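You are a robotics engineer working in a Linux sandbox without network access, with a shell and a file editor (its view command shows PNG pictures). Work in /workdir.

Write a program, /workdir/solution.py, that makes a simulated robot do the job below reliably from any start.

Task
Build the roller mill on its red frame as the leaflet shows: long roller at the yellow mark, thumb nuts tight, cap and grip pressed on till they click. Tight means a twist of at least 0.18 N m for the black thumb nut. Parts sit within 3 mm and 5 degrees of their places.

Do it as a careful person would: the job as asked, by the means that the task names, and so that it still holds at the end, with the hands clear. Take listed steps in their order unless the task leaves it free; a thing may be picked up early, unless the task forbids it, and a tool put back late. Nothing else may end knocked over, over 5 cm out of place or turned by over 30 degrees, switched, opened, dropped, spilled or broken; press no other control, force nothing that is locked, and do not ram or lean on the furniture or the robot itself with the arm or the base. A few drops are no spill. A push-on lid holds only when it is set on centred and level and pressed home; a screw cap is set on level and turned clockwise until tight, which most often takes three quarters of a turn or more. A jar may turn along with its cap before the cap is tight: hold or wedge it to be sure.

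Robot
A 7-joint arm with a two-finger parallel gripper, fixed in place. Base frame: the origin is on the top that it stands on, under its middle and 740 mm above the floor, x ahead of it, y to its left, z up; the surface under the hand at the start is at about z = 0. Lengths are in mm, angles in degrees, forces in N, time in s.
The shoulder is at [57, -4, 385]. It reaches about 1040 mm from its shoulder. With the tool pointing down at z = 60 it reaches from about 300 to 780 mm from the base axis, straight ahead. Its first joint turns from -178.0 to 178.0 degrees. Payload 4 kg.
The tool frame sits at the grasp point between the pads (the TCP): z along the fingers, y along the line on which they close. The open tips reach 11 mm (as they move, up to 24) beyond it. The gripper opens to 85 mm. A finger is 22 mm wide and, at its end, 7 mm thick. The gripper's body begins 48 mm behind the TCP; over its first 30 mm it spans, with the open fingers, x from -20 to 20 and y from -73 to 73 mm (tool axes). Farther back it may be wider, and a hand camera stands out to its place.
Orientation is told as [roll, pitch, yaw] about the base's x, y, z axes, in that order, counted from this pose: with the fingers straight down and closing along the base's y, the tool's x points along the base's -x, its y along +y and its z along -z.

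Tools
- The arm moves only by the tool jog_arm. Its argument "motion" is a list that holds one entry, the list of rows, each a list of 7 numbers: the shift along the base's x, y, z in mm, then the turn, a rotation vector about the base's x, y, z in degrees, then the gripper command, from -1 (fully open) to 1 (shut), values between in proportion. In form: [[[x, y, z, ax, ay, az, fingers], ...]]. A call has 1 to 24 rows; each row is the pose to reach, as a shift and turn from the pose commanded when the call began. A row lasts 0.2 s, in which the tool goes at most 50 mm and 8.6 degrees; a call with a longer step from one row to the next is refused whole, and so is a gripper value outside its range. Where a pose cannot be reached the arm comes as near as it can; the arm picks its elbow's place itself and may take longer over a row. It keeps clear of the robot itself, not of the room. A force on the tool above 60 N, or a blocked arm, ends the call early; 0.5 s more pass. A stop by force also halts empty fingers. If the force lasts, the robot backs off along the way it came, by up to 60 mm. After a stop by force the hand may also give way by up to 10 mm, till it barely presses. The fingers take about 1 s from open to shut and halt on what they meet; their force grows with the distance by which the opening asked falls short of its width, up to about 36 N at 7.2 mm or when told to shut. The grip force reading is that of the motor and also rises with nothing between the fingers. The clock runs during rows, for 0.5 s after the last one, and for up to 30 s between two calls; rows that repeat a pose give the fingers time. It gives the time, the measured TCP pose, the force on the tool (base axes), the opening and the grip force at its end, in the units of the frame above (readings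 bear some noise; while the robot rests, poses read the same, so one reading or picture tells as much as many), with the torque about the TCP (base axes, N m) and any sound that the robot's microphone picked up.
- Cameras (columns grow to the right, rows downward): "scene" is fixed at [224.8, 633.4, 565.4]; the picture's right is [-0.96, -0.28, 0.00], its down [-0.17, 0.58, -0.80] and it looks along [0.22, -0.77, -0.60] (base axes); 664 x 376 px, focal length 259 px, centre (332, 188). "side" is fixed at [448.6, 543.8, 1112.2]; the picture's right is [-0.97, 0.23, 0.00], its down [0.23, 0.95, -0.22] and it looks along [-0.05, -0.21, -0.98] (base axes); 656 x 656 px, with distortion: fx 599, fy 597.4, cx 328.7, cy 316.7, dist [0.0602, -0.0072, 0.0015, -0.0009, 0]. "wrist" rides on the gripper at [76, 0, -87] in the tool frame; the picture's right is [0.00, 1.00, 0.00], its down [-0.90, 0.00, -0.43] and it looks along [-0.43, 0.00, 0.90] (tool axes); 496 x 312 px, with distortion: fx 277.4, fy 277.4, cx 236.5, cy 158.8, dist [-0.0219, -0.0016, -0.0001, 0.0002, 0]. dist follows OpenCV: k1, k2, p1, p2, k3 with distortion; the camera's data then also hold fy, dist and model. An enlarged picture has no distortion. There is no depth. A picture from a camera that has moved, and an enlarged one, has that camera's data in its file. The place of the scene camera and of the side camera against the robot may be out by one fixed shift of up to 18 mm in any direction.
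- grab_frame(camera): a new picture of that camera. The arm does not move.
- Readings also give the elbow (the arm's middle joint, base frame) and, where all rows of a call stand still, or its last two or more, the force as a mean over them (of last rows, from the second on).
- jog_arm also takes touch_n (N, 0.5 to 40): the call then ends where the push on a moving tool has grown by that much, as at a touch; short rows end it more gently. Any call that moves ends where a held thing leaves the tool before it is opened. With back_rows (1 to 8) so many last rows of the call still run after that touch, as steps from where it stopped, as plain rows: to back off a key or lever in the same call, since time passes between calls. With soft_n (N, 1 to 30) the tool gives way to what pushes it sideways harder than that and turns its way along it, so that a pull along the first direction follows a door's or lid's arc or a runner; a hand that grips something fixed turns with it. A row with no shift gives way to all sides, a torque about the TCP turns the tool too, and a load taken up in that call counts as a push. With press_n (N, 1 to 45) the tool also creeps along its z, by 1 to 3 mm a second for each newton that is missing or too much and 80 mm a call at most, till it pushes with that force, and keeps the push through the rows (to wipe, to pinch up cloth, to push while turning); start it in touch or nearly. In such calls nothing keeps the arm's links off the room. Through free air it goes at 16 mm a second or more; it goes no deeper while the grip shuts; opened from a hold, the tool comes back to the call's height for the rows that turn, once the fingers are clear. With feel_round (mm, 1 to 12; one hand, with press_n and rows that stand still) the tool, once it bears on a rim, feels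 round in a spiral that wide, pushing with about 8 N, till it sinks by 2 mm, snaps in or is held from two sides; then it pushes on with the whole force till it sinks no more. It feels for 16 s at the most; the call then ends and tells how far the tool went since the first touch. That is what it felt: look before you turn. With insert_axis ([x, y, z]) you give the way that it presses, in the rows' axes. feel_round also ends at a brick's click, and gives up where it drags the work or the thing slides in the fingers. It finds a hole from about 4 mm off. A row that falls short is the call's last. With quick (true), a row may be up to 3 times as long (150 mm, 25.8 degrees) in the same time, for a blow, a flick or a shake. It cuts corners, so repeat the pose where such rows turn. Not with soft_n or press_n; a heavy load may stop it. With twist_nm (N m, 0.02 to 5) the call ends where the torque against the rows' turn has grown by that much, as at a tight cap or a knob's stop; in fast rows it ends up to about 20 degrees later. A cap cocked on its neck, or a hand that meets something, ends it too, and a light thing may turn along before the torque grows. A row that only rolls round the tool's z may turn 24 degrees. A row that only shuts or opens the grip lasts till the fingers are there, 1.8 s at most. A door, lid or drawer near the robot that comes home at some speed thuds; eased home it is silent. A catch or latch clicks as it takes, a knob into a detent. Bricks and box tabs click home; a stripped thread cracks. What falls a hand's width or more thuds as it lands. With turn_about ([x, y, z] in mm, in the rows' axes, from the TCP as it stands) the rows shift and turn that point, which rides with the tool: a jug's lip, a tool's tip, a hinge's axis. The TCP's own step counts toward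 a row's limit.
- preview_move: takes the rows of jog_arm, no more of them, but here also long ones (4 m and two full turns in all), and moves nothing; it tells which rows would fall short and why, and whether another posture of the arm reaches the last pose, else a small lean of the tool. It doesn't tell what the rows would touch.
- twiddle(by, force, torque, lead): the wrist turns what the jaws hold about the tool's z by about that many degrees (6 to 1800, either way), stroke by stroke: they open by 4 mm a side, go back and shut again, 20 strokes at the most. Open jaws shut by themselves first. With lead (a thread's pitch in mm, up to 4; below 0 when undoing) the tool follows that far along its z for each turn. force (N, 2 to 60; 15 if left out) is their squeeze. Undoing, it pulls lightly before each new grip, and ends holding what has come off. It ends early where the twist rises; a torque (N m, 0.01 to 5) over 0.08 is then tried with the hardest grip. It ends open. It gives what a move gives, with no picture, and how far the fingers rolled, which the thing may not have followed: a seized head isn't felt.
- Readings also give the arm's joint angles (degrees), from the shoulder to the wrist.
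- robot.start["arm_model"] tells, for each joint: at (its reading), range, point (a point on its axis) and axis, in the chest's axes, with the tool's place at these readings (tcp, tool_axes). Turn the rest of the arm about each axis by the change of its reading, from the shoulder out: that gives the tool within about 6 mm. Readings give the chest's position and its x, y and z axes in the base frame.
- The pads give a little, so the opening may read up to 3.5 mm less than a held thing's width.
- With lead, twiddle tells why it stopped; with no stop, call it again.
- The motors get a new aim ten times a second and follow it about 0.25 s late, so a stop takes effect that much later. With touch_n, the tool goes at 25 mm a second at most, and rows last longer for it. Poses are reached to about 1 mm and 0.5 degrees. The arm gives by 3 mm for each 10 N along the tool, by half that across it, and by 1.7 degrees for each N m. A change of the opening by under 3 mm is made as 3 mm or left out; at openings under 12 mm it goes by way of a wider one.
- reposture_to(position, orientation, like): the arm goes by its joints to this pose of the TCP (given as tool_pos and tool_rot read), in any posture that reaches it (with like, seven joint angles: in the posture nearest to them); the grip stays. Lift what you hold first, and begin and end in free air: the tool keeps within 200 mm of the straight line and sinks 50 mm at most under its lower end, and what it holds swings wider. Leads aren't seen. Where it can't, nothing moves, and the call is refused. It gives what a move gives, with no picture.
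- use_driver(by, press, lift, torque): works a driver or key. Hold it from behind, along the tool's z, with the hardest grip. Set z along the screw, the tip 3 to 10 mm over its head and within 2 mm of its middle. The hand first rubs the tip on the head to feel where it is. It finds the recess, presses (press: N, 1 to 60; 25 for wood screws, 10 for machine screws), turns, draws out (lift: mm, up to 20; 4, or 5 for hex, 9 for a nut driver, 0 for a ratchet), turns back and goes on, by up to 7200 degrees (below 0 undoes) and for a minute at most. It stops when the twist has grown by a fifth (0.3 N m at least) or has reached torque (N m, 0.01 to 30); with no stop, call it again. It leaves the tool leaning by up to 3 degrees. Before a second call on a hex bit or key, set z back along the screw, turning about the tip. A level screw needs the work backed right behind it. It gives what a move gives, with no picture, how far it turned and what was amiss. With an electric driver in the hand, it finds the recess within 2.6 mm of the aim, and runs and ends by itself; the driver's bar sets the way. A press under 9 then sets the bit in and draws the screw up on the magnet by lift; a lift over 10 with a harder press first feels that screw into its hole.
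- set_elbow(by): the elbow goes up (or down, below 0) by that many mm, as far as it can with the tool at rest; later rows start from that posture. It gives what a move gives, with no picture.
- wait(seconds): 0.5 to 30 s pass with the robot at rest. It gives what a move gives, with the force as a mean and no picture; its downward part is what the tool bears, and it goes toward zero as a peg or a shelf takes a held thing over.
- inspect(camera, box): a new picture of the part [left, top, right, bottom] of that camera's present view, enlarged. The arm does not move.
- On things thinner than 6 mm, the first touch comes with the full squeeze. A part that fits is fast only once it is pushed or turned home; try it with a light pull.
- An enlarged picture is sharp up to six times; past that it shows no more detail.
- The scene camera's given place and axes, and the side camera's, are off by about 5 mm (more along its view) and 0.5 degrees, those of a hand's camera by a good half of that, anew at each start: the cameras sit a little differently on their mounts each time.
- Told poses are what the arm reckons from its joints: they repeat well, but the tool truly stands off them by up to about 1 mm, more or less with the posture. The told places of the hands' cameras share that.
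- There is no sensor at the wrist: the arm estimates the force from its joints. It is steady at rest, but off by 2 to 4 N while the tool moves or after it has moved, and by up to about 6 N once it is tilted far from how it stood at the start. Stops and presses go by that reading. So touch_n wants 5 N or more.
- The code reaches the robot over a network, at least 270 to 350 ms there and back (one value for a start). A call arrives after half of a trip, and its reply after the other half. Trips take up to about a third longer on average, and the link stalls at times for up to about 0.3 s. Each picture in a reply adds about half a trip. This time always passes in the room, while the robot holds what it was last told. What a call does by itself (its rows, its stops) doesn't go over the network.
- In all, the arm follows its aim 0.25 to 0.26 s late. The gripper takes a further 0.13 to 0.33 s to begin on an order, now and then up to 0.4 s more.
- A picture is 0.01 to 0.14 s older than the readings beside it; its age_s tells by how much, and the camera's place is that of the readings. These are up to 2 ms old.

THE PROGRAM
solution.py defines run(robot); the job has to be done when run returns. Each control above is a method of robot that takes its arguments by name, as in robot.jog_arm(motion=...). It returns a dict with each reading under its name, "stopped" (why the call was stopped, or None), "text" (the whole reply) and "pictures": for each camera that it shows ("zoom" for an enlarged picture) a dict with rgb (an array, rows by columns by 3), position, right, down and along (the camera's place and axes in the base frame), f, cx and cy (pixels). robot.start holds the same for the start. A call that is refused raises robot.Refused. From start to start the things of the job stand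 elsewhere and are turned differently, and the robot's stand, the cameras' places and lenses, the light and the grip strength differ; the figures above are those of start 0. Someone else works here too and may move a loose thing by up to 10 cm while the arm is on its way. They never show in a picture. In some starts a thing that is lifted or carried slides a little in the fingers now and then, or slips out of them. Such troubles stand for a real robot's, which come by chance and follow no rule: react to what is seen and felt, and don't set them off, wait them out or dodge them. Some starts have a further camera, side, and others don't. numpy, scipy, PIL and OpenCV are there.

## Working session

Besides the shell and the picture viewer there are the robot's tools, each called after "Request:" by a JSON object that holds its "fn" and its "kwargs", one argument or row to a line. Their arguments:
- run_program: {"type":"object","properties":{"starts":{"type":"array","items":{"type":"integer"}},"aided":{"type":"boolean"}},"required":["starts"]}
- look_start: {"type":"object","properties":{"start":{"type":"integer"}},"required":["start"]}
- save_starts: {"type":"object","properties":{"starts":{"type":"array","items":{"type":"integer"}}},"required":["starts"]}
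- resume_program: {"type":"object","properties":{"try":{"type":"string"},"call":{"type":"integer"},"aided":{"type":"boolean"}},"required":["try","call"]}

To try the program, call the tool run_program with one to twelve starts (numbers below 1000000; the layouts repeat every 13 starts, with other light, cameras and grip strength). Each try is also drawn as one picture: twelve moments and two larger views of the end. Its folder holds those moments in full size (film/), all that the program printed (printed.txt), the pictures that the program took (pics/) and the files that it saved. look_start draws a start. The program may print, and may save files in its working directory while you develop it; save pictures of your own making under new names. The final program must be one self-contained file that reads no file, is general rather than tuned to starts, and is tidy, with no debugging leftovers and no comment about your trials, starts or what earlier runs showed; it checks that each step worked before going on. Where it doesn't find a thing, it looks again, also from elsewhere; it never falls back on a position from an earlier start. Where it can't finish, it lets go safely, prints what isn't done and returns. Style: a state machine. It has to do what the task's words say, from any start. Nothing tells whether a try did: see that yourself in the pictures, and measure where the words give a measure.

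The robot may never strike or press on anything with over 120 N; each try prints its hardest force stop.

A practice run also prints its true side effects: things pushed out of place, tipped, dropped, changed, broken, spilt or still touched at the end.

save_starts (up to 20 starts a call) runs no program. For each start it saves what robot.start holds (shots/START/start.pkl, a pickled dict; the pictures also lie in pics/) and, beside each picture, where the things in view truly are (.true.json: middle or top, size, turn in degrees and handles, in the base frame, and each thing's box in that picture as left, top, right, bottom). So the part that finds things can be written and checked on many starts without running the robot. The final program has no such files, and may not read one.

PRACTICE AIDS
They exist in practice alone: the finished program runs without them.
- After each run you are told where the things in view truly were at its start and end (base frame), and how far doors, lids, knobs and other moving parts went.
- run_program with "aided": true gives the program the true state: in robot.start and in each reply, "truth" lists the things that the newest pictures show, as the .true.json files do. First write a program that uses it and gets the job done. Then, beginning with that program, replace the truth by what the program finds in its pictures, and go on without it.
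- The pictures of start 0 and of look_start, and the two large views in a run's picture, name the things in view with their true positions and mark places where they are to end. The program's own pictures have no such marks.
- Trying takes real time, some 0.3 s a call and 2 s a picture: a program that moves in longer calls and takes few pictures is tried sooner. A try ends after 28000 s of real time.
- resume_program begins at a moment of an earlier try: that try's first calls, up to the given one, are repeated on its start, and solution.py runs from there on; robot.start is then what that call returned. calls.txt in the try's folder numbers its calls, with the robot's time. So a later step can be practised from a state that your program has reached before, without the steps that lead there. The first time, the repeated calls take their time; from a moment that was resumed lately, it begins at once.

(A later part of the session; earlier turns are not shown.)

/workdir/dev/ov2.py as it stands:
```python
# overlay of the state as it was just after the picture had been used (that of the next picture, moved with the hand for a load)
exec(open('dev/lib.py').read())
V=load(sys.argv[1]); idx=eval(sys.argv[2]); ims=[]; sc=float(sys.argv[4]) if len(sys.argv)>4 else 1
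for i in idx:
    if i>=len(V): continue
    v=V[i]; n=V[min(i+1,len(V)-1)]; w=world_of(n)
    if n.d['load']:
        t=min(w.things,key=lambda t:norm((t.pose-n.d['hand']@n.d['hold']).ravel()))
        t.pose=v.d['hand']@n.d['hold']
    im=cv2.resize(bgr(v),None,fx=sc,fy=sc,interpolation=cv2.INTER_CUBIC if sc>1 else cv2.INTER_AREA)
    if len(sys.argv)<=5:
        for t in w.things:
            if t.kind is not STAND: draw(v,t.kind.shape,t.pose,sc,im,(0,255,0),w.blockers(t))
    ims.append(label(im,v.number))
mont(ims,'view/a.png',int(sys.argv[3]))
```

```bash
cd /workdir && W=230 dev/lg 23_1 "travel|settle" | head -90
```

```text
[0] STATE PLAN bush at the marked side
[2]   plan crank [175.28 252.54  18.02] tilt 0.0 lean 22.5 direct Care(wary=0.0, room=0.8, air=18.0, drops=(0, 1, 2.5, 4))
[2] STATE TAKE crank
[5]   refit 0 crank match 0.75 by [-0.92 -0.01 -0.02] [ 0.   -0.   -0.27]
[9]   load 1 crank match 0.71 by [-0.06  0.09  0.21] [-0.03 -0.06 -0.2 ] gap 14.0 F -1.6
[9] STATE FIT crank
[14]   load 2 crank match 0.6 by [0.01 0.01 0.06] [-0.34 -0.05 -0.07] gap 14.0 F -1.9
[14]   mill 3 match 0.9 by [-1.06 -0.15 -1.19] 0.31 z 103.02
[15]   sight 4 long roller match 0.63 by [ 1.09  0.24 -0.  ] -5.52
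[21]   lowered to [0.53 0.14 0.14] above 0 F [-0.1 -0.9  5. ]
[21]   turn shaft by 5.83
[26] STATE CHECK crank
[27]   check 6 crank match 0.5 by [ 0.99  1.06 -1.66] [ 0.    2.94 -0.22]
[27] STATE PLAN crank
[27]   plan cap [354.55 405.13   6.73] tilt 0.0 lean 0.0 direct Care(wary=6, room=0.8, air=18.0, drops=(0, 1))
[27] STATE TAKE cap
[30]   upended 0.7 as it is 0.85
[30]   refit 7 cap match 0.85 by [-0.23 -0.15 -0.  ] [-0.  0.  0.]
[34]   load 8 cap match 0.75 by [-0.12 -0.01  0.14] [-0.16 -0.46 -0.  ] gap 18.8 F -0.6
[34] STATE FIT cap
[36]   load 9 cap match 0.75 by [0.01 0.01 0.04] [-0.09  0.24 -0.  ] gap 18.8 F -0.6
[37]   mill 10 match 0.79 by [-0.33  0.25 -0.21] -0.3 z 102.81
[37]   sight 11 long roller match 0.33 by [0.12 0.46 0.  ] -6.24
[43]   lowered to [-0.    0.5  -0.45] above 0 F [-0.2 -0.1  5. ]
[47]   pressed 15 [ 0.56  0.47 -1.45] False 0, 117.0, 740.9]|joints allow a turn about the tool's z of: [230.0, -240.0]|chest position: [-0.1, 0.0, 384.6]|chest axes: [[1.0, 0.0, 0.0002], [0.0, 1.0, 0.0001], [-0.0002, -0.0001, 1.0
[53]   pressed 25 [ 1.01  0.8  -5.25] False lbow: [253.0, 118.1, 740.0]|joints allow a turn about the tool's z of: [230.0, -240.0]|chest position: [-0.1, -0.1, 384.6]|chest axes: [[1.0, 0.0, 0.0003], [0.0, 1.0, 0.0002], [-0.0003, 
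[61]   pressed 35 [ 1.15  1.22 -5.55] False lbow: [253.2, 117.1, 740.0]|joints allow a turn about the tool's z of: [230.0, -240.0]|chest position: [-0.2, -0.1, 384.6]|chest axes: [[1.0, 0.0, 0.0005], [0.0, 1.0, 0.0003], [-0.0005, 
[71] STATE CHECK cap
[73]   check 16 cap match 0.24 by [-0.33 -0.03  0.01] [-0.01 -0.01  0.11]
[77]   mill 17 match 0.63 by [-1.25  0.49  0.3 ] -0.02 z 103.1
[77]   check 18 cap match 0.2 by [ 0.22  0.28 -0.09] [ 0.02 -0.02  0.01]
[80]   mill 19 match 0.56 by [-0.87 -0.02  0.17] 0.07 z 103.27
[80]   check 20 cap match 0.76 by [ 0.32 -0.04 -0.3 ] [ 0.03  0.   -0.11]
[80] STATE PLAN cap
[83]   plan grip [455.82 238.55  41.03] tilt 90.0 lean 45.0 direct Care(wary=6, room=0.8, air=18.0, drops=(0, 1))
[83] STATE TAKE grip
[86]   upended 0.21 as it is 0.14
[86]   refit 21 grip match 0.21 by [ 2.66 -2.1  -0.  ] [  0.    -0.   177.66]
[86] TROUBLE the grip is no longer there
[86] STATE RECOVER grip
[88] STATE FIND_PARTS grip
[93]   identify 23 [463.46 234.54  10.  ] [('grip', 90, 0.55), ('grip', 90, 0.16), ('grip', 0, 0.07)]
[93] found grip [480.19 181.37  11.1 ] 90.0
[93] STATE PLAN grip
[97]   plan grip [480.19 181.37  11.1 ] tilt 90.0 lean 15.0 stage Care(wary=6, room=0.8, air=18.0, drops=(0, 1, 2.5, 4))
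[97] STATE TAKE grip
[101]   upended 0.26 as it is 0.23
[101]   refit 24 grip match 0.23 by [ 0.73 -0.17 -0.  ] [-0.    0.   -0.15]
[101] TROUBLE the grip is no longer there
[101] STATE RECOVER grip
[102] STATE FIND_PARTS grip
[106]   identify 26 [428.44 199.87  10.  ] [('grip', 90, 0.2), ('grip', 90, 0.15)]
[107]   identify 27 [243.68 249.73  10.  ] [('grip', 90, 0.14), ('grip', 90, 0.09), ('grip', 180, 0.05)]
[109]   identify 28 [469.03 246.36  10.  ] [('grip', 90, 0.27), ('grip', 90, 0.22), ('grip', 180, 0.1)]
[110]   identify 29 [242.73 207.46  10.  ] [('grip', 90, 0.34), ('grip', 180, 0.17), ('grip', 90, 0.06)]
[114]   identify 31 [307.83 165.92  10.  ] []
[122]   identify 34 [314.42 197.51  10.  ] [('grip', 90, 0.22), ('grip', 90, 0.2), ('grip', 180, 0.08)]
[126]   identify 36 [394.71 174.83  10.  ] []
[128]   identify 37 [359.07 260.48  10.  ] []
[129]   identify 38 [491.2  195.79  10.  ] [('grip', 90, 0.27), ('grip', 180, 0.07)]
[129]   identify None [263.21 222.23  10.  ] []
[129]   identify None [487.52 214.2   10.  ] []
[132]   identify 39 [272.52 188.51 -49.74] []
[134]   identify 40 [273.44 253.4  -50.91] [('grip', 90, 0.03)]
[135]   identify 41 [347.93 189.34 -48.76] []
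[137]   identify 42 [348.85 254.24 -49.93] []
[139]   identify 43 [423.34 190.17 -47.78] [('grip', 0, 0.05)]
[140]   identify 44 [424.27 255.07 -48.95] [('grip', 0, 0.16), ('grip', 0, 0.07)]
[142]   identify 45 [498.76 191.   -46.81] [('grip', 90, 0.2), ('grip', 180, 0.07)]
[143]   identify 46 [499.68 255.9  -47.97] [('grip', 90, 0.21), ('grip', 180, 0.06), ('grip', 0, 0.05)]
[146]   identify 47 [557.8  207.69  39.28] [('grip', 180, 0.12), ('grip', 180, 0.08), ('grip', 90, 0.07), ('grip', 90, 0.04)]
[148]   identify 48 [559.97 257.64  39.28] [('grip', 90, 0.29), ('grip', 0, 0.08), ('grip', 0, 0.07), ('grip', 90, 0.05)]
[149]   identify 49 [562.15 307.6   39.28] [('grip', 90, 0.3), ('grip', 90, 0.2), ('grip', 0, 0.11)]
[150]   identify 50 [564.32 357.55  39.28] [('grip', 90, 0.31), ('grip', 180, 0.11), ('grip', 90, 0.0)]
[152]   identify 51 [617.74 205.08  39.28] [('grip', 90, 0.15), ('grip', 90, 0.12), ('grip', 180, 0.08)]
[153]   identify 52 [619.92 255.03  39.28] [('grip', 180, 0.15), ('grip', 90, 0.14), ('grip', 90, 0.12)]
[154]   identify 53 [622.09 304.99  39.28] [('grip', 90, 0.19), ('grip', 90, 0.1), ('grip', 90, 0.08)]
[156]   identify 54 [624.26 354.94  39.28] [('grip', 90, 0.19), ('grip', 180, 0.13), ('grip', 90, 0.0)]
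[157]   identify 55 [677.68 202.47  39.28] [('grip', 90, 0.38), ('grip', 90, 0.26)]
[158]   identify 56 [679.86 252.42  39.28] [('grip', 90, 0.38), ('grip', 90, 0.27), ('grip', 0, 0.21), ('grip', 180, 0.17)]
[160]   identify 57 [682.03 302.38  39.28] [('grip', 90, 0.2), ('grip', 180, 0.06)]
[161]   identify 58 [684.21 352.33  39.28] [('grip', 180, 0.18), ('grip', 90, 0.01), ('grip', 90, 0.0)]
[162]   identify 59 [737.63 199.86  39.28] [('grip', 90, 0.4), ('grip', 90, 0.28), ('grip', 180, 0.16)]
[163]   identify 60 [739.8  249.82  39.28] [('grip', 90, 0.24), ('grip', 0, 0.19), ('grip', 180, 0.15)]
[164]   identify 61 [741.98 299.77  39.28] [('grip', 90, 0.28), ('grip', 90, 0.01)]
[166]   identify 62 [744.15 349.72  39.28] [('grip', 180, 0.1), ('grip', 90, 0.0)]
[169]   identify 64 [206.26 185.81  10.  ] []
[176]   identify 67 [312.99 245.73  10.  ] [('grip', 90, 0.32), ('grip', 90, 0.18), ('grip', 180, 0.11), ('grip', 180, 0.08)]
[178]   identify 68 [382.66 231.87  10.  ] [('grip', 90, 0.29), ('grip', 0, 0.13)]
[179]   identify 69 [290.72 156.98  10.  ] []
```

```bash
cd /workdir && awk '/STATE FIT cap/{f=1} f{print; n++} /STATE CHECK cap/{exit}' runs/023_start1/log.txt | grep read | tail -22 | cut -c1-260; W=200 dev/lg 23_1 "settle" | tail -32; python dev/ov2.py 23_1 "[11,12,13,14,15,16,18,20,21]" 3 0.8 raw
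```

```text
[35]    read 1954.1 [342.5 391.6 111.1] F [ 0.3 -0.2 -1.1] gap 18.8  
[35]    read 1956.2 [407.2 219.4 223. ] F [ 0.2  1.  -0.4] gap 18.8  
[36]    read 1957.6 [407.1 219.5 222.9] F [-0.3  0.9 -0.6] gap 18.8  
[38]    read 1962.2 [407.5 220.4 198.9] F [ 0.3 -1.1  0.7] gap 18.8  
[39]    read 1963.6 [407.6 220.5 199.1] F [ 0.2 -1.1  0.7] gap 18.8  
[39]    read 1965.0 [407.6 220.2 197.8] F [ 0.4 -1.3  0.8] gap 18.8  
[40]    read 1966.4 [407.7 220.3 198. ] F [ 0.6 -1.1  0.7] gap 18.8  
[40]    read 1967.9 [407.9 220.4 199.1] F [ 1.5 -0.4  0.4] gap 18.8  
[41]    read 1969.3 [407.9 220.5 199.1] F [ 1.6 -0.4  0.5] gap 18.8  
[43]    read 1973.4 [407.7 221.2 182.3] F [-0.2 -0.1  5. ] gap 18.8  
[47]    read 1976.3 [408.2 221.2 181.3] F [-0.9 -1.7 12.7] gap 18.8  heard: snap
[49]    read 1977.7 [408.2 221.2 181.3] F [-1.1 -2.  14.1] gap 18.8  
[53]    read 1981.3 [408.6 221.4 177.5] F [-2.9 -2.3 24.6] gap 18.8  
[56]    read 1982.7 [408.6 221.3 177.5] F [-2.9 -2.4 24.6] gap 18.8  
[61]    read 1986.1 [408.7 221.7 177.2] F [-4.5 -4.4 35.1] gap 18.8  
[63]    read 1987.5 [408.7 221.8 177.2] F [-4.4 -4.2 34.8] gap 18.8  
[66]    read 1989.3 [408.8 221.9 177.2] F [-4.4 -4.2 34.8] gap 18.8  
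[69]    read 1992.2 [408.2 221.8 177.3] F [ 0.1  0.5 -0.1] gap 29.2  
[71]    read 1993.7 [408.4 222.3 175.7] F [-0.1  1.1  1.8] gap 29.2 stopped in row 3: the force on the tool changed by as much as was asked; the commanded pose now lies on the row's line, as far along as the tool got stopped in row 3: the force on the tool cha
[179]   identify 69 [290.72 156.98  10.  ] []
[180]   travel 1 legs to [256.53 -62.03 348.32] [-17.52 -10.24   0.   126.94  -0.    63.3   37.52] []
[183]   travel 1 legs to [346.53 207.97 348.32] [ 35.97  10.03   0.   106.72  -0.    63.24 -15.97] []
[187]   identify 72 [340.21 261.22  10.  ] [('grip', 90, 0.25)]
[188]   travel 1 legs to [392.52 225.29 263.15] [ 36.77  16.29   0.   118.9    6.24  33.47 -21.64] []
[190]   identify 73 [272.52 188.51 -49.74] []
[192]   identify 74 [273.44 253.4  -50.91] [('grip', 90, 0.09)]
[193]   identify 75 [347.93 189.34 -48.76] []
[195]   identify 76 [348.85 254.24 -49.93] []
[196]   identify 77 [423.34 190.17 -47.78] [('grip', 180, 0.07)]
[198]   identify 78 [424.27 255.07 -48.95] [('grip', 0, 0.08), ('grip', 180, 0.06)]
[200]   identify 79 [498.76 191.   -46.81] [('grip', 90, 0.22), ('grip', 180, 0.07)]
[201]   identify 80 [499.68 255.9  -47.97] [('grip', 90, 0.2), ('grip', 90, 0.07), ('grip', 0, 0.05)]
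[201]   travel 1 legs to [657.77 281.3  358.93] [25.76 42.45  0.   53.73  1.26 71.89 -6.03] []
[204]   identify 81 [557.8  207.69  39.28] [('grip', 180, 0.11), ('grip', 180, 0.08), ('grip', 0, 0.07), ('grip', 90, 0.04)]
[206]   identify 82 [559.97 257.64  39.28] [('grip', 90, 0.28), ('grip', 90, 0.07), ('grip', 180, 0.07), ('grip', 180, 0.06)]
[207]   identify 83 [562.15 307.6   39.28] [('grip', 90, 0.3), ('grip', 90, 0.19), ('grip', 180, 0.11)]
[208]   identify 84 [564.32 357.55  39.28] [('grip', 90, 0.31), ('grip', 0, 0.1), ('grip', 90, 0.0)]
[209]   identify 85 [617.74 205.08  39.28] [('grip', 90, 0.15), ('grip', 90, 0.11), ('grip', 180, 0.07)]
[211]   identify 86 [619.92 255.03  39.28] [('grip', 90, 0.16), ('grip', 90, 0.15), ('grip', 180, 0.12)]
[212]   identify 87 [622.09 304.99  39.28] [('grip', 90, 0.17), ('grip', 90, 0.14), ('grip', 90, 0.09)]
[213]   identify 88 [624.26 354.94  39.28] [('grip', 90, 0.19), ('grip', 0, 0.12), ('grip', 90, 0.0)]
[214]   identify 89 [677.68 202.47  39.28] [('grip', 90, 0.39), ('grip', 90, 0.25)]
[216]   identify 90 [679.86 252.42  39.28] [('grip', 90, 0.36), ('grip', 90, 0.27), ('grip', 0, 0.19)]
[217]   identify 91 [682.03 302.38  39.28] [('grip', 90, 0.2), ('grip', 180, 0.09)]
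[218]   identify 92 [684.21 352.33  39.28] [('grip', 180, 0.15), ('grip', 90, 0.01), ('grip', 90, 0.0)]
[219]   identify 93 [737.63 199.86  39.28] [('grip', 90, 0.4), ('grip', 90, 0.29), ('grip', 180, 0.18)]
[220]   identify 94 [739.8  249.82  39.28] [('grip', 90, 0.24), ('grip', 0, 0.19), ('grip', 90, 0.14)]
[222]   identify 95 [741.98 299.77  39.28] [('grip', 90, 0.28), ('grip', 0, 0.07), ('grip', 90, 0.0)]
[223]   identify 96 [744.15 349.72  39.28] [('grip', 0, 0.12), ('grip', 90, 0.0), ('grip', 90, 0.0)]
[223] STATE PLAN grip
[223] STATE FINISH grip
```

View /workdir/view/a.png

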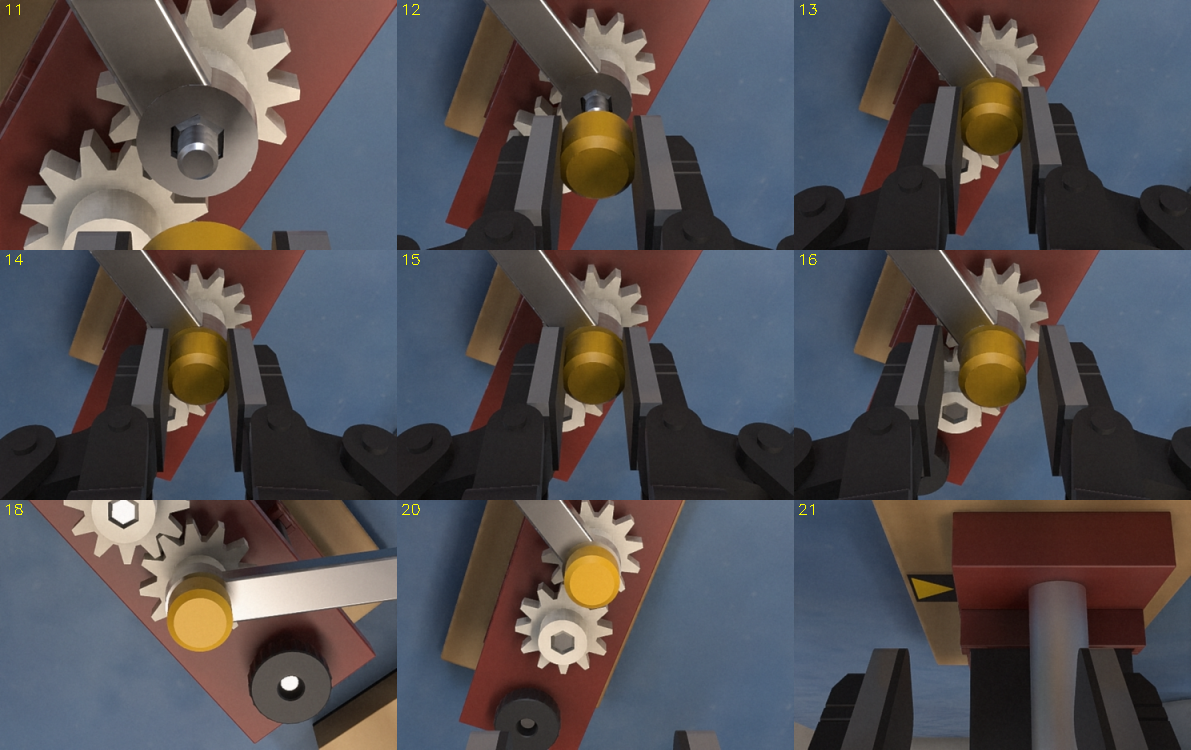

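```bash
cd /workdir; wc -l src/*; cat src/a_*.py src/b_*.py src/c_*.py
```

```text
  104 src/a_geometry.py
  136 src/b_shape.py
  187 src/c_models.py
  176 src/d_fit.py
   48 src/e_kin.py
  104 src/f_world.py
  216 src/g_arm.py
  311 src/h_find.py
  237 src/i_plan.py
   38 src/j_steps.py
   85 src/k_mill.py
  343 src/l_job.py
 1985 total
"""Builds the roller mill from its leaflet, as a state machine.

Lengths are in mm, angles in degrees, forces in N. Poses are 4 x 4 matrices.
Every thing is found by fitting the edges of its model to pictures of the hand camera.
"""
from copy import copy
from dataclasses import dataclass
from enum import Enum, auto
from functools import cached_property, lru_cache
from itertools import chain, islice, product

import cv2
import numpy as np
from scipy.sparse.csgraph import dijkstra
from scipy.spatial.transform import Rotation

# ---------------------------------------------------------------- geometry

UP = np.array([0.0, 0.0, 1.0])


def rigid(turn=None, at=(0, 0, 0)):
    pose = np.eye(4)
    pose[:3, 3] = at
    if turn is not None:
        pose[:3, :3] = turn
    return pose


def shift(x=0.0, y=0.0, z=0.0):
    return rigid(at=(x, y, z))


def spin(x=0.0, y=0.0, z=0.0):
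    """A turn by this rotation vector."""
    return rigid(cv2.Rodrigues(np.radians([float(x), y, z]))[0])


def nudge(six):
    return shift(*six[:3]) @ spin(*six[3:])


def inverse(pose):
    return rigid(pose[:3, :3].T, -pose[:3, :3].T @ pose[:3, 3])


def apply(pose, points):
    return np.asarray(points, float) @ pose[:3, :3].T + pose[:3, 3]


def rotvec(pose):
    return Rotation.from_matrix(pose[:3, :3]).as_rotvec(degrees=True)


def rotvec_between(poses, pose):
    return Rotation.from_matrix(poses[:, :3, :3] @ pose[:3, :3].T).as_rotvec(degrees=True)


def norm(vector):
    return np.linalg.norm(vector, axis=-1)


def unit(vector):
    return np.asarray(vector, float) / np.maximum(norm(vector), 1e-9)[..., None]


def wrap(angle, period=360.0):
    return (angle + period / 2) % period - period / 2


def bearing(vector):
    return np.degrees(np.arctan2(vector[1], vector[0]))


def heading(angle):
    return np.array([np.cos(np.radians(angle)), np.sin(np.radians(angle)), 0.0])


def angle_between(a, b):
    return np.degrees(np.arccos(np.clip(unit(a) @ unit(b), -1, 1)))


def swing(a, b):
    """The shortest turn that takes direction a to direction b."""
    return spin(*(unit(np.cross(a, b)) * angle_between(a, b)))


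def turned_about(pose, point, turn):
    return shift(*point) @ turn @ shift(*-np.asarray(point)) @ pose


def apart(a, b):
    """How far two poses differ, with a degree counted as a millimetre."""
    return max(norm((a - b)[:3, 3]), norm(rotvec(a @ inverse(b))))


def nearest(poses, pose):
    return min(poses, key=lambda each: norm(rotvec(each @ inverse(pose))) + norm((each - pose)[:2, 3]))


def steps(low, high, step):
    return np.linspace(low, high, max(2, int(abs(high - low) / step + 1.87)))


# ---------------------------------------------------------------- shapes


class Shape:
    """A model made of upright cylinders and blocks, with the edges that a picture shows of it."""

    def __init__(self, step=1.0):
        self.step = step
        self.cylinders, self.blocks, self.flanks = [], [], []
        self.points, self.tangents = np.zeros((0, 3)), np.zeros((0, 3))

    def trace(self, points, tangents):
        self.points = np.vstack([self.points, points])
        self.tangents = np.vstack([self.tangents, np.broadcast_to(tangents, points.shape)])
        return self

    def line(self, a, b):
        a, b = np.array(a, float), np.array(b, float)
        count = max(2, int(norm(b - a) / self.step + 0.37))
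        return self.trace(a + np.outer((np.arange(count) + 0.5) / count, b - a), unit(b - a))

    def outline(self, corners, z):
        for a, b in zip(corners, np.roll(corners, 1, axis=0)):
            self.line((*a, z), (*b, z))
        return self

    def rectangle(self, x0, x1, y0, y1, z):
        return self.outline([(x0, y0), (x1, y0), (x1, y1), (x0, y1)], z)

    def hexagon(self, flats, z, down_to=None):
        """A hexagon with a corner on the x axis."""
        corners = [heading(60 * k)[:2] * flats / np.sqrt(3) for k in range(6)]
        for corner in corners if down_to is not None else ():
            self.line((*corner, z), (*corner, down_to))
        return self.outline(corners, z)

    def ring(self, radius, z, x=0.0, y=0.0):
        count = max(20, int(2 * np.pi * radius / self.step))
        radial = np.array([heading(a) for a in np.arange(count) * 360 / count])
        return self.trace(radial * radius + (x, y, z), np.cross(UP, radial))

    def core(self, radius, z0, z1, x=0.0, y=0.0):
        self.cylinders.append((x, y, radius, z0, z1))
        return self

    def cylinder(self, radius, z0, z1, x=0.0, y=0.0, top=0.0, foot=0.0):
        """A cylinder whose ends may be bevelled."""
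        self.flanks.append((x, y, radius, z0 + foot, z1 - top))
        self.core(radius, z0 + foot, z1 - top, x, y)
        self.ring(radius, z0 + foot, x, y).ring(radius, z1 - top, x, y)
        if top:
            self.core(radius - top, z1 - top, z1, x, y).ring(radius - top, z1, x, y)
        if foot:
            self.core(radius - foot, z0, z0 + foot, x, y).ring(radius - foot, z0, x, y)
        return self

    def solid(self, x0, x1, y0, y1, z0, z1):
        self.blocks.append(np.sort([(x0, y0, z0), (x1, y1, z1)], axis=0))
        return self

    def block(self, x0, x1, y0, y1, z0, z1):
        for x, y in product((x0, x1), (y0, y1)):
            self.line((x, y, z0), (x, y, z1))
        return self.solid(x0, x1, y0, y1, z0, z1).rectangle(x0, x1, y0, y1, z0).rectangle(x0, x1, y0, y1, z1)

    def edges(self, eye):
        """Points and directions of the edges that are seen from this place."""
        points, tangents = [self.points], [self.tangents]
        for x, y, radius, z0, z1 in self.flanks:
            away = eye[:2] - (x, y)
            if norm(away) > 1.2 * radius:
                heights = steps(z0, z1, self.step)[1:-1]
                for side in (-1, 1):
                    rim = heading(bearing(away) + side * np.degrees(np.arccos(radius / norm(away))))
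                    points.append(rim * radius + (x, y, 0) + np.outer(heights, UP))
                    tangents.append(np.tile(UP, (len(heights), 1)))
        points, tangents = np.vstack(points), np.vstack(tangents)
        seen = ~self.hides(points, eye) & (abs(np.sum(unit(eye - points) * tangents, axis=1)) < 0.97)
        return points[seen], tangents[seen]

    def hides(self, points, eye, grow=-0.08):
        """Whether the shape lies between each point and the eye."""
        ray = eye - points
        ray[ray == 0] = 1e-9
        hidden = np.zeros(len(points), bool)
        for low, high in self.blocks:
            a, b = (low - grow - points) / ray, (high + grow - points) / ray
            hidden |= np.maximum(np.minimum(a, b).max(1), 0) < np.minimum(np.maximum(a, b).min(1), 1)
        square = np.sum(ray[:, :2] ** 2, axis=1)
        for x, y, radius, z0, z1 in self.cylinders:
            off = points[:, :2] - (x, y)
            nearest = -np.sum(off * ray[:, :2], axis=1) / square
            half = np.sqrt(np.maximum(nearest ** 2 - (np.sum(off ** 2, axis=1) - (radius + grow) ** 2) / square, 0))
            a, b = (z0 - grow - points[:, 2]) / ray[:, 2], (z1 + grow - points[:, 2]) / ray[:, 2]
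            enter = np.maximum(np.maximum(nearest - half, np.minimum(a, b)), 0)
            hidden |= enter < np.minimum(np.minimum(nearest + half, np.maximum(a, b)), 1)
        return hidden

    def distance(self, points):
        """How far each point lies outside the shape."""
        columns = np.ascontiguousarray(points.T)
        gaps = [abs(columns - (low + high)[:, None] / 2) - (high - low)[:, None] / 2 for low, high in self.blocks]
        gaps += [np.array([np.hypot(columns[0] - x, columns[1] - y) - radius, abs(columns[2] - (z0 + z1) / 2) - (z1 - z0) / 2])
                 for x, y, radius, z0, z1 in self.cylinders]
        return np.min([np.sqrt(np.sum(np.maximum(gap, 0) ** 2, axis=0)) + np.minimum(gap.max(0), 0) for gap in gaps], axis=0)

    @cached_property
    def hulls(self):
        """For each solid, points that span it."""
        circle = np.array([heading(a) for a in range(0, 360, 20)])
        return [np.array(list(product(*box.T))) for box in self.blocks] + [
            np.vstack([circle * radius + (x, y, z0), circle * radius + (x, y, z1)])
            for x, y, radius, z0, z1 in self.cylinders]

    @cached_property
    def ball(self):
        """The middle and the radius of a ball round the shape."""
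        corners = np.vstack(self.hulls)
        middle = (corners.min(0) + corners.max(0)) / 2
        return middle, norm(corners - middle).max() + 1

    @cached_property
    def skin(self):
        """Points all over the surface."""
        step, patches = max(3.0, 2 * self.step), []
        for (low, high), face in product(self.blocks, range(3)):
            axes = [(low[k], high[k]) if k == face else steps(low[k], high[k], step) for k in range(3)]
            patches.append(np.stack(np.meshgrid(*axes), -1).reshape(-1, 3))
        for x, y, radius, z0, z1 in self.cylinders:
            circle = np.array([heading(a) for a in steps(0, 360, min(30, np.degrees(step / radius)))])
            patches += [circle * radius + (x, y, z) for z in steps(z0, z1, step)]
            patches += [circle * r + (x, y, z) for r in steps(0, radius, 2 * step)[1:-1] for z in (z0, z1)]
        points = np.vstack(patches)
        return points[self.distance(points) > -0.5]


# ---------------------------------------------------------------- the things of the job

HOLE, SLOT, ROD, CRANK_PIN = 17.0, 41.5, 66.0, 66.3
MARK = [(20.9, 39, 14.3), (17, 43, 14.3), (25, 43, 14.3)]  # points of the yellow mark on the frame
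LEAFLET_LEAN = 30


@dataclass(eq=False)
class Kind:
    """A sort of thing. Its z axis is the one that points up in the finished mill."""
    name: str
    shape: Shape
    pinches: tuple = ()  # where the pads may take it: (x, lowest z, highest z, width along y)
    tilts: tuple = (0,)  # the turns about y at which it rests on a level top
    period: int = 0  # the turn about z after which it looks the same; 0 for a round thing
    warm: bool = False  # bronze, wood, yellow or red, rather than grey
    black: bool = False
    balance: float = None  # the height of a heavy thing's centre of mass: held far beside it, the thing swings
    berth: float = 0.0  # the room that the hand always leaves it
    handle: tuple = None  # a round part of it by which it can be fetched from any side: (kind, pose)

    @cached_property
    def corners(self):
        return np.vstack(self.shape.hulls)

    @cached_property
    def middle(self):
        return (self.corners.min(0) + self.corners.max(0)) / 2

    @cached_property
    def size(self):
        return np.ptp(self.corners, axis=0)

    def resting(self, tilt):
        """Its pose on a level top, with its middle over the origin."""
        pose = spin(y=tilt) @ shift(*-self.middle)
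        return shift(z=-apply(pose, self.corners)[:, 2].min()) @ pose


@dataclass(eq=False)
class Thing:
    kind: Kind
    pose: np.ndarray
    loose: bool = True

    @property
    def middle(self):
        return apply(self.pose, self.kind.middle)

    @property
    def corners(self):
        return apply(self.pose, self.kind.corners)

    @property
    def tilt(self):
        return angle_between(self.pose[:3, 2], UP)


def frame_shape():
    """The frame on its board; the yellow mark lies at +x, +y."""
    shape = Shape(1.5).solid(-110, 110, -50, 50, 0, 14).rectangle(-109.7, 109.7, -49.7, 49.7, 14)
    shape.solid(-83, 83, -28.9, 28.9, 14, 30).rectangle(-83, 83, -28.9, 28.9, 30).solid(-131, 131, -12, 12, 0, 4)
    for side in (-1, 1):
        shape.ring(8.5, 30, side * HOLE).core(4, 30, 125.3, side * ROD).ring(3.05, 126.3, side * ROD)
        x = side * SLOT
        shape.solid(x - 5.7, x + 5.7, -28.3, 28.3, 30, 41.5).rectangle(x - 5.7, x + 5.7, -28.3, 28.3, 41.5)
        shape.rectangle(x - 3.05, x + 3.05, -25.5, 25.5, 41.5)
    return shape.rectangle(6, 35.8, 31.6, 47.5, 14.3).outline([(20.9, 32.3), (9.2, 46.4), (32.6, 46.4)], 14.3)


def tray_shape():
    shape = Shape(2).solid(-110, 110, -95, 95, 0, 28).rectangle(-110, 110, -95, 95, 28)
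    for x in (-80, -25):
        shape.ring(9, 28, x, 60).ring(9, 28, x, 5).ring(6, 28, x, -60)
    for y in (60, 5):
        shape.core(7, 28, 36, 30, y).core(3.4, 36, 43.7, 30, y).core(3.4, 28, 50, 85, y)
    return shape.solid(29, 41, -84, -26, 28, 40).solid(79, 91, -84, -26, 28, 40)


def leaflet_shape():
    """The leaflet's sheet, with z up along it and y toward its reader."""
    shape = Shape(5).solid(-210, 210, -130, 0, 0, 297)
    for x in (-210, 210):
        shape.line((x, 0, 0), (x, 0, 297))
    return shape.line((-210, 0, 0), (210, 0, 0)).line((-210, 0, 297), (210, 0, 297))


def roller_shape(hexagon_top):
    shape = Shape(0.8).cylinder(5, 0, 14).cylinder(16.2, 14, 74, top=1, foot=1).cylinder(5, 74, 100.3)
    return shape.core(4.6, 100.3, hexagon_top)


def shaft_end(hexagon_top):
    """The hexagon of a roller's shaft, which shows how the roller is turned."""
    return Shape(0.4).core(4.2, 100, hexagon_top - 1.1).hexagon(8.66, hexagon_top - 1, 102)


def gear_shape():
    tooth = [(13.55, -2.8, 0), (19.65, -1.05, 0), (19.65, 1.05, 0), (13.55, 2.8, 0)]
    teeth = np.vstack([apply(spin(z=30 * k), tooth) for k in range(12)])[:, :2]
    return Shape(0.6).core(19.6, 0, 8).outline(teeth, 8).cylinder(9.55, 8, 20).hexagon(9.05, 20)


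def crank_shape():
    shape = Shape(0.8).cylinder(10.55, 0, 10).cylinder(4, 9, 36, CRANK_PIN, top=0.75).solid(8, 75.7, -6.5, 6.5, 0, 8.9)
    for a, b in (((9, -6.55), (75.8, -6.55)), ((75.8, -6.55), (75.8, 6.55)), ((75.8, 6.55), (9, 6.55))):
        shape.line((*a, 8.9), (*b, 8.9))
    return shape.outline([heading(30 + 60 * k)[:2] * 5.22 for k in range(6)], 10)


def plate_shape():
    shape = Shape(1.2).solid(-83, 83, -28, 28, 0, 12).rectangle(-83, 83, -28, 28, 12)
    for side in (-1, 1):
        shape.ring(8.5, 12, side * HOLE).ring(4.7, 12, side * ROD)
    return shape


FRAME = Kind("frame", frame_shape(), period=360)
TRAY = Kind("tray", tray_shape(), period=360)
LEAFLET = Kind("leaflet", leaflet_shape(), period=360, berth=6)
BUSH = Kind("bush", Shape(0.6).cylinder(8, 0, 10.5, foot=1).cylinder(11, 10.5, 18, top=0.5).ring(6.55, 18).ring(5.6, 0),
            ((0, 11, 17.6, 22), (0, 1, 10, 16)), (0, 73, 180), warm=True)
PANEL = Kind("cheek panel", Shape(1.2).block(-2.4, 2.4, -24.9, 24.9, 0, 73.3),
             ((0, 50, 72, 50), (-2.4, 46, 54, 50), (2.4, 46, 54, 50)), (0, 90), 180)
ROLLER_PINCHES = ((0, 77, 112, 10), (0, 37, 59, 32.4))
LONG_ROLLER = Kind("long roller", roller_shape(129).cylinder(3.4, 129, 138, top=0.75), ROLLER_PINCHES, (0, 90), balance=48)
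SHORT_ROLLER = Kind("short roller", roller_shape(119).ring(3.6, 119), ROLLER_PINCHES, (0, 90), balance=47)
WASHER = Kind("washer", Shape(0.6).cylinder(11.9, 0, 5).ring(6.1, 5), ((0, 0, 5, 24),))
TUBE = Kind("spacer tube", Shape(0.8).cylinder(7.9, 0, 74).ring(4.6, 74).ring(4.6, 0), ((0, 50, 73, 16),), (0, 90))
PLATE = Kind("bearing plate", plate_shape(), ((0, 1.5, 12, 56), (-30, 1.5, 12, 56), (30, 1.5, 12, 56)), period=180, warm=True)
NUT = Kind("thumb nut", Shape(0.6).cylinder(9, 0, 4.6).cylinder(14.1, 4.6, 16.2, top=0.5).ring(4.85, 16.2).ring(4.85, 0),
           ((0, 5, 15.6, 28.5),), (0, 90, 180), black=True)
GEAR = Kind("gear", gear_shape(), ((0, 9.5, 20, 19),), period=60)
PIN = Kind("crank pin", Shape(0.8).cylinder(4, 9, 36).core(80, 0, 11), ((0, 15, 35, 8),))
CRANK = Kind("crank", crank_shape(), ((24, 1.3, 8.9, 13),), period=360, handle=(PIN, shift(CRANK_PIN)))
CAP = Kind("cap", Shape(0.6).cylinder(9.55, 0, 13.8, top=2).ring(4, 0), ((0, 1.3, 11.6, 19),), (0, 90, 180), warm=True)
GRIP = Kind("grip", Shape(0.7).cylinder(11.05, 0, 40.1, top=3, foot=1).ring(5.3, 0).ring(11.05, 28.1),
            ((0, 12, 36, 22),), (0, 90, 180), warm=True)

MIRRORS = (LONG_ROLLER, SHORT_ROLLER, TUBE)  # their flanks take on the colours round them
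SHAFT_ENDS = {LONG_ROLLER: shaft_end(130).cylinder(3.4, 130, 138, top=0.75),
              SHORT_ROLLER: shaft_end(119).hexagon(6.65, 119)}
TRAY_PLACES = [(WASHER, (30, 60, 36.3)), (WASHER, (30, 5, 36.3)), (TUBE, (85, 60, 28)), (TUBE, (85, 5, 28)),
               (PANEL, (35, -55, 28)), (PANEL, (85, -55, 28))]

# ---------------------------------------------------------------- the robot's own shape

STAND = Kind("stand", Shape(20).solid(-92, 122, -136, 217, 68, 102).core(122, 0, 68).core(52, 100, 300, 58)
             .core(30, 100, 1500, -58, 170).core(47, 100, 112, -58, 170).core(48, 810, 1500, -5, 165), berth=4)
HAND_BODY = (Shape(4.5).solid(-22, 22, -77, 77, -102, -51).core(43, -170, -98).core(50, -340, -170)
             .solid(-59, -30, -19, 19, -170, -83).solid(38, 102, -16, 16, -170, -84).solid(30, 80, -49, 49, -178, -140))
CAMERA_ON_HAND = np.array([76.0, 0.0, -87.0])


def tip(gap):
    """How far the fingertips reach beyond the TCP."""
    return np.sqrt(57.15 ** 2 - (gap / 2 - 6.2) ** 2) - 32.75


@lru_cache(maxsize=None)
def fingers(gap):
    shape, inner, end = Shape(1.5), gap / 2, tip(gap)
    for side in (-1, 1):
        shape.solid(-11, 11, side * inner, side * (inner + 7), end - 38, end)
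        shape.solid(-8, 8, side * (inner + 7), side * (inner + 13), end - 38, end - 6.5)
        shape.solid(-14, 14, side * (inner + 1), side * (inner + 20), -50, end - 38)
        shape.solid(-14, 14, side * (inner + 20), side * (inner + 33), -50, end - 43)
        shape.solid(-15, 15, side * (inner + 33), side * min(inner + 52, 76), -51, end - 54)
    return shape.solid(-20, 20, -26, 26, -51, -48)


@lru_cache(maxsize=None)
def hand_points(gap):
    return np.vstack([fingers(gap).skin, HAND_BODY.skin])


def pad_sides(gap):
    """The grey sides of the pads, which the hand camera sees in every picture."""
    shape, end = Shape(1.0), tip(gap)
    for side in (-1, 1):
        for out in (1.85, 7.0):
            shape.line((11, side * (gap / 2 + out), end - 36), (11, side * (gap / 2 + out), end - 5))
        for z in (end - 36.95, end - 2.6):
            shape.trace(np.array([(11, side * (gap / 2 + out), z) for out in np.linspace(2.4, 6.4, 20)]), (0, 1, 0))
    return shape
```

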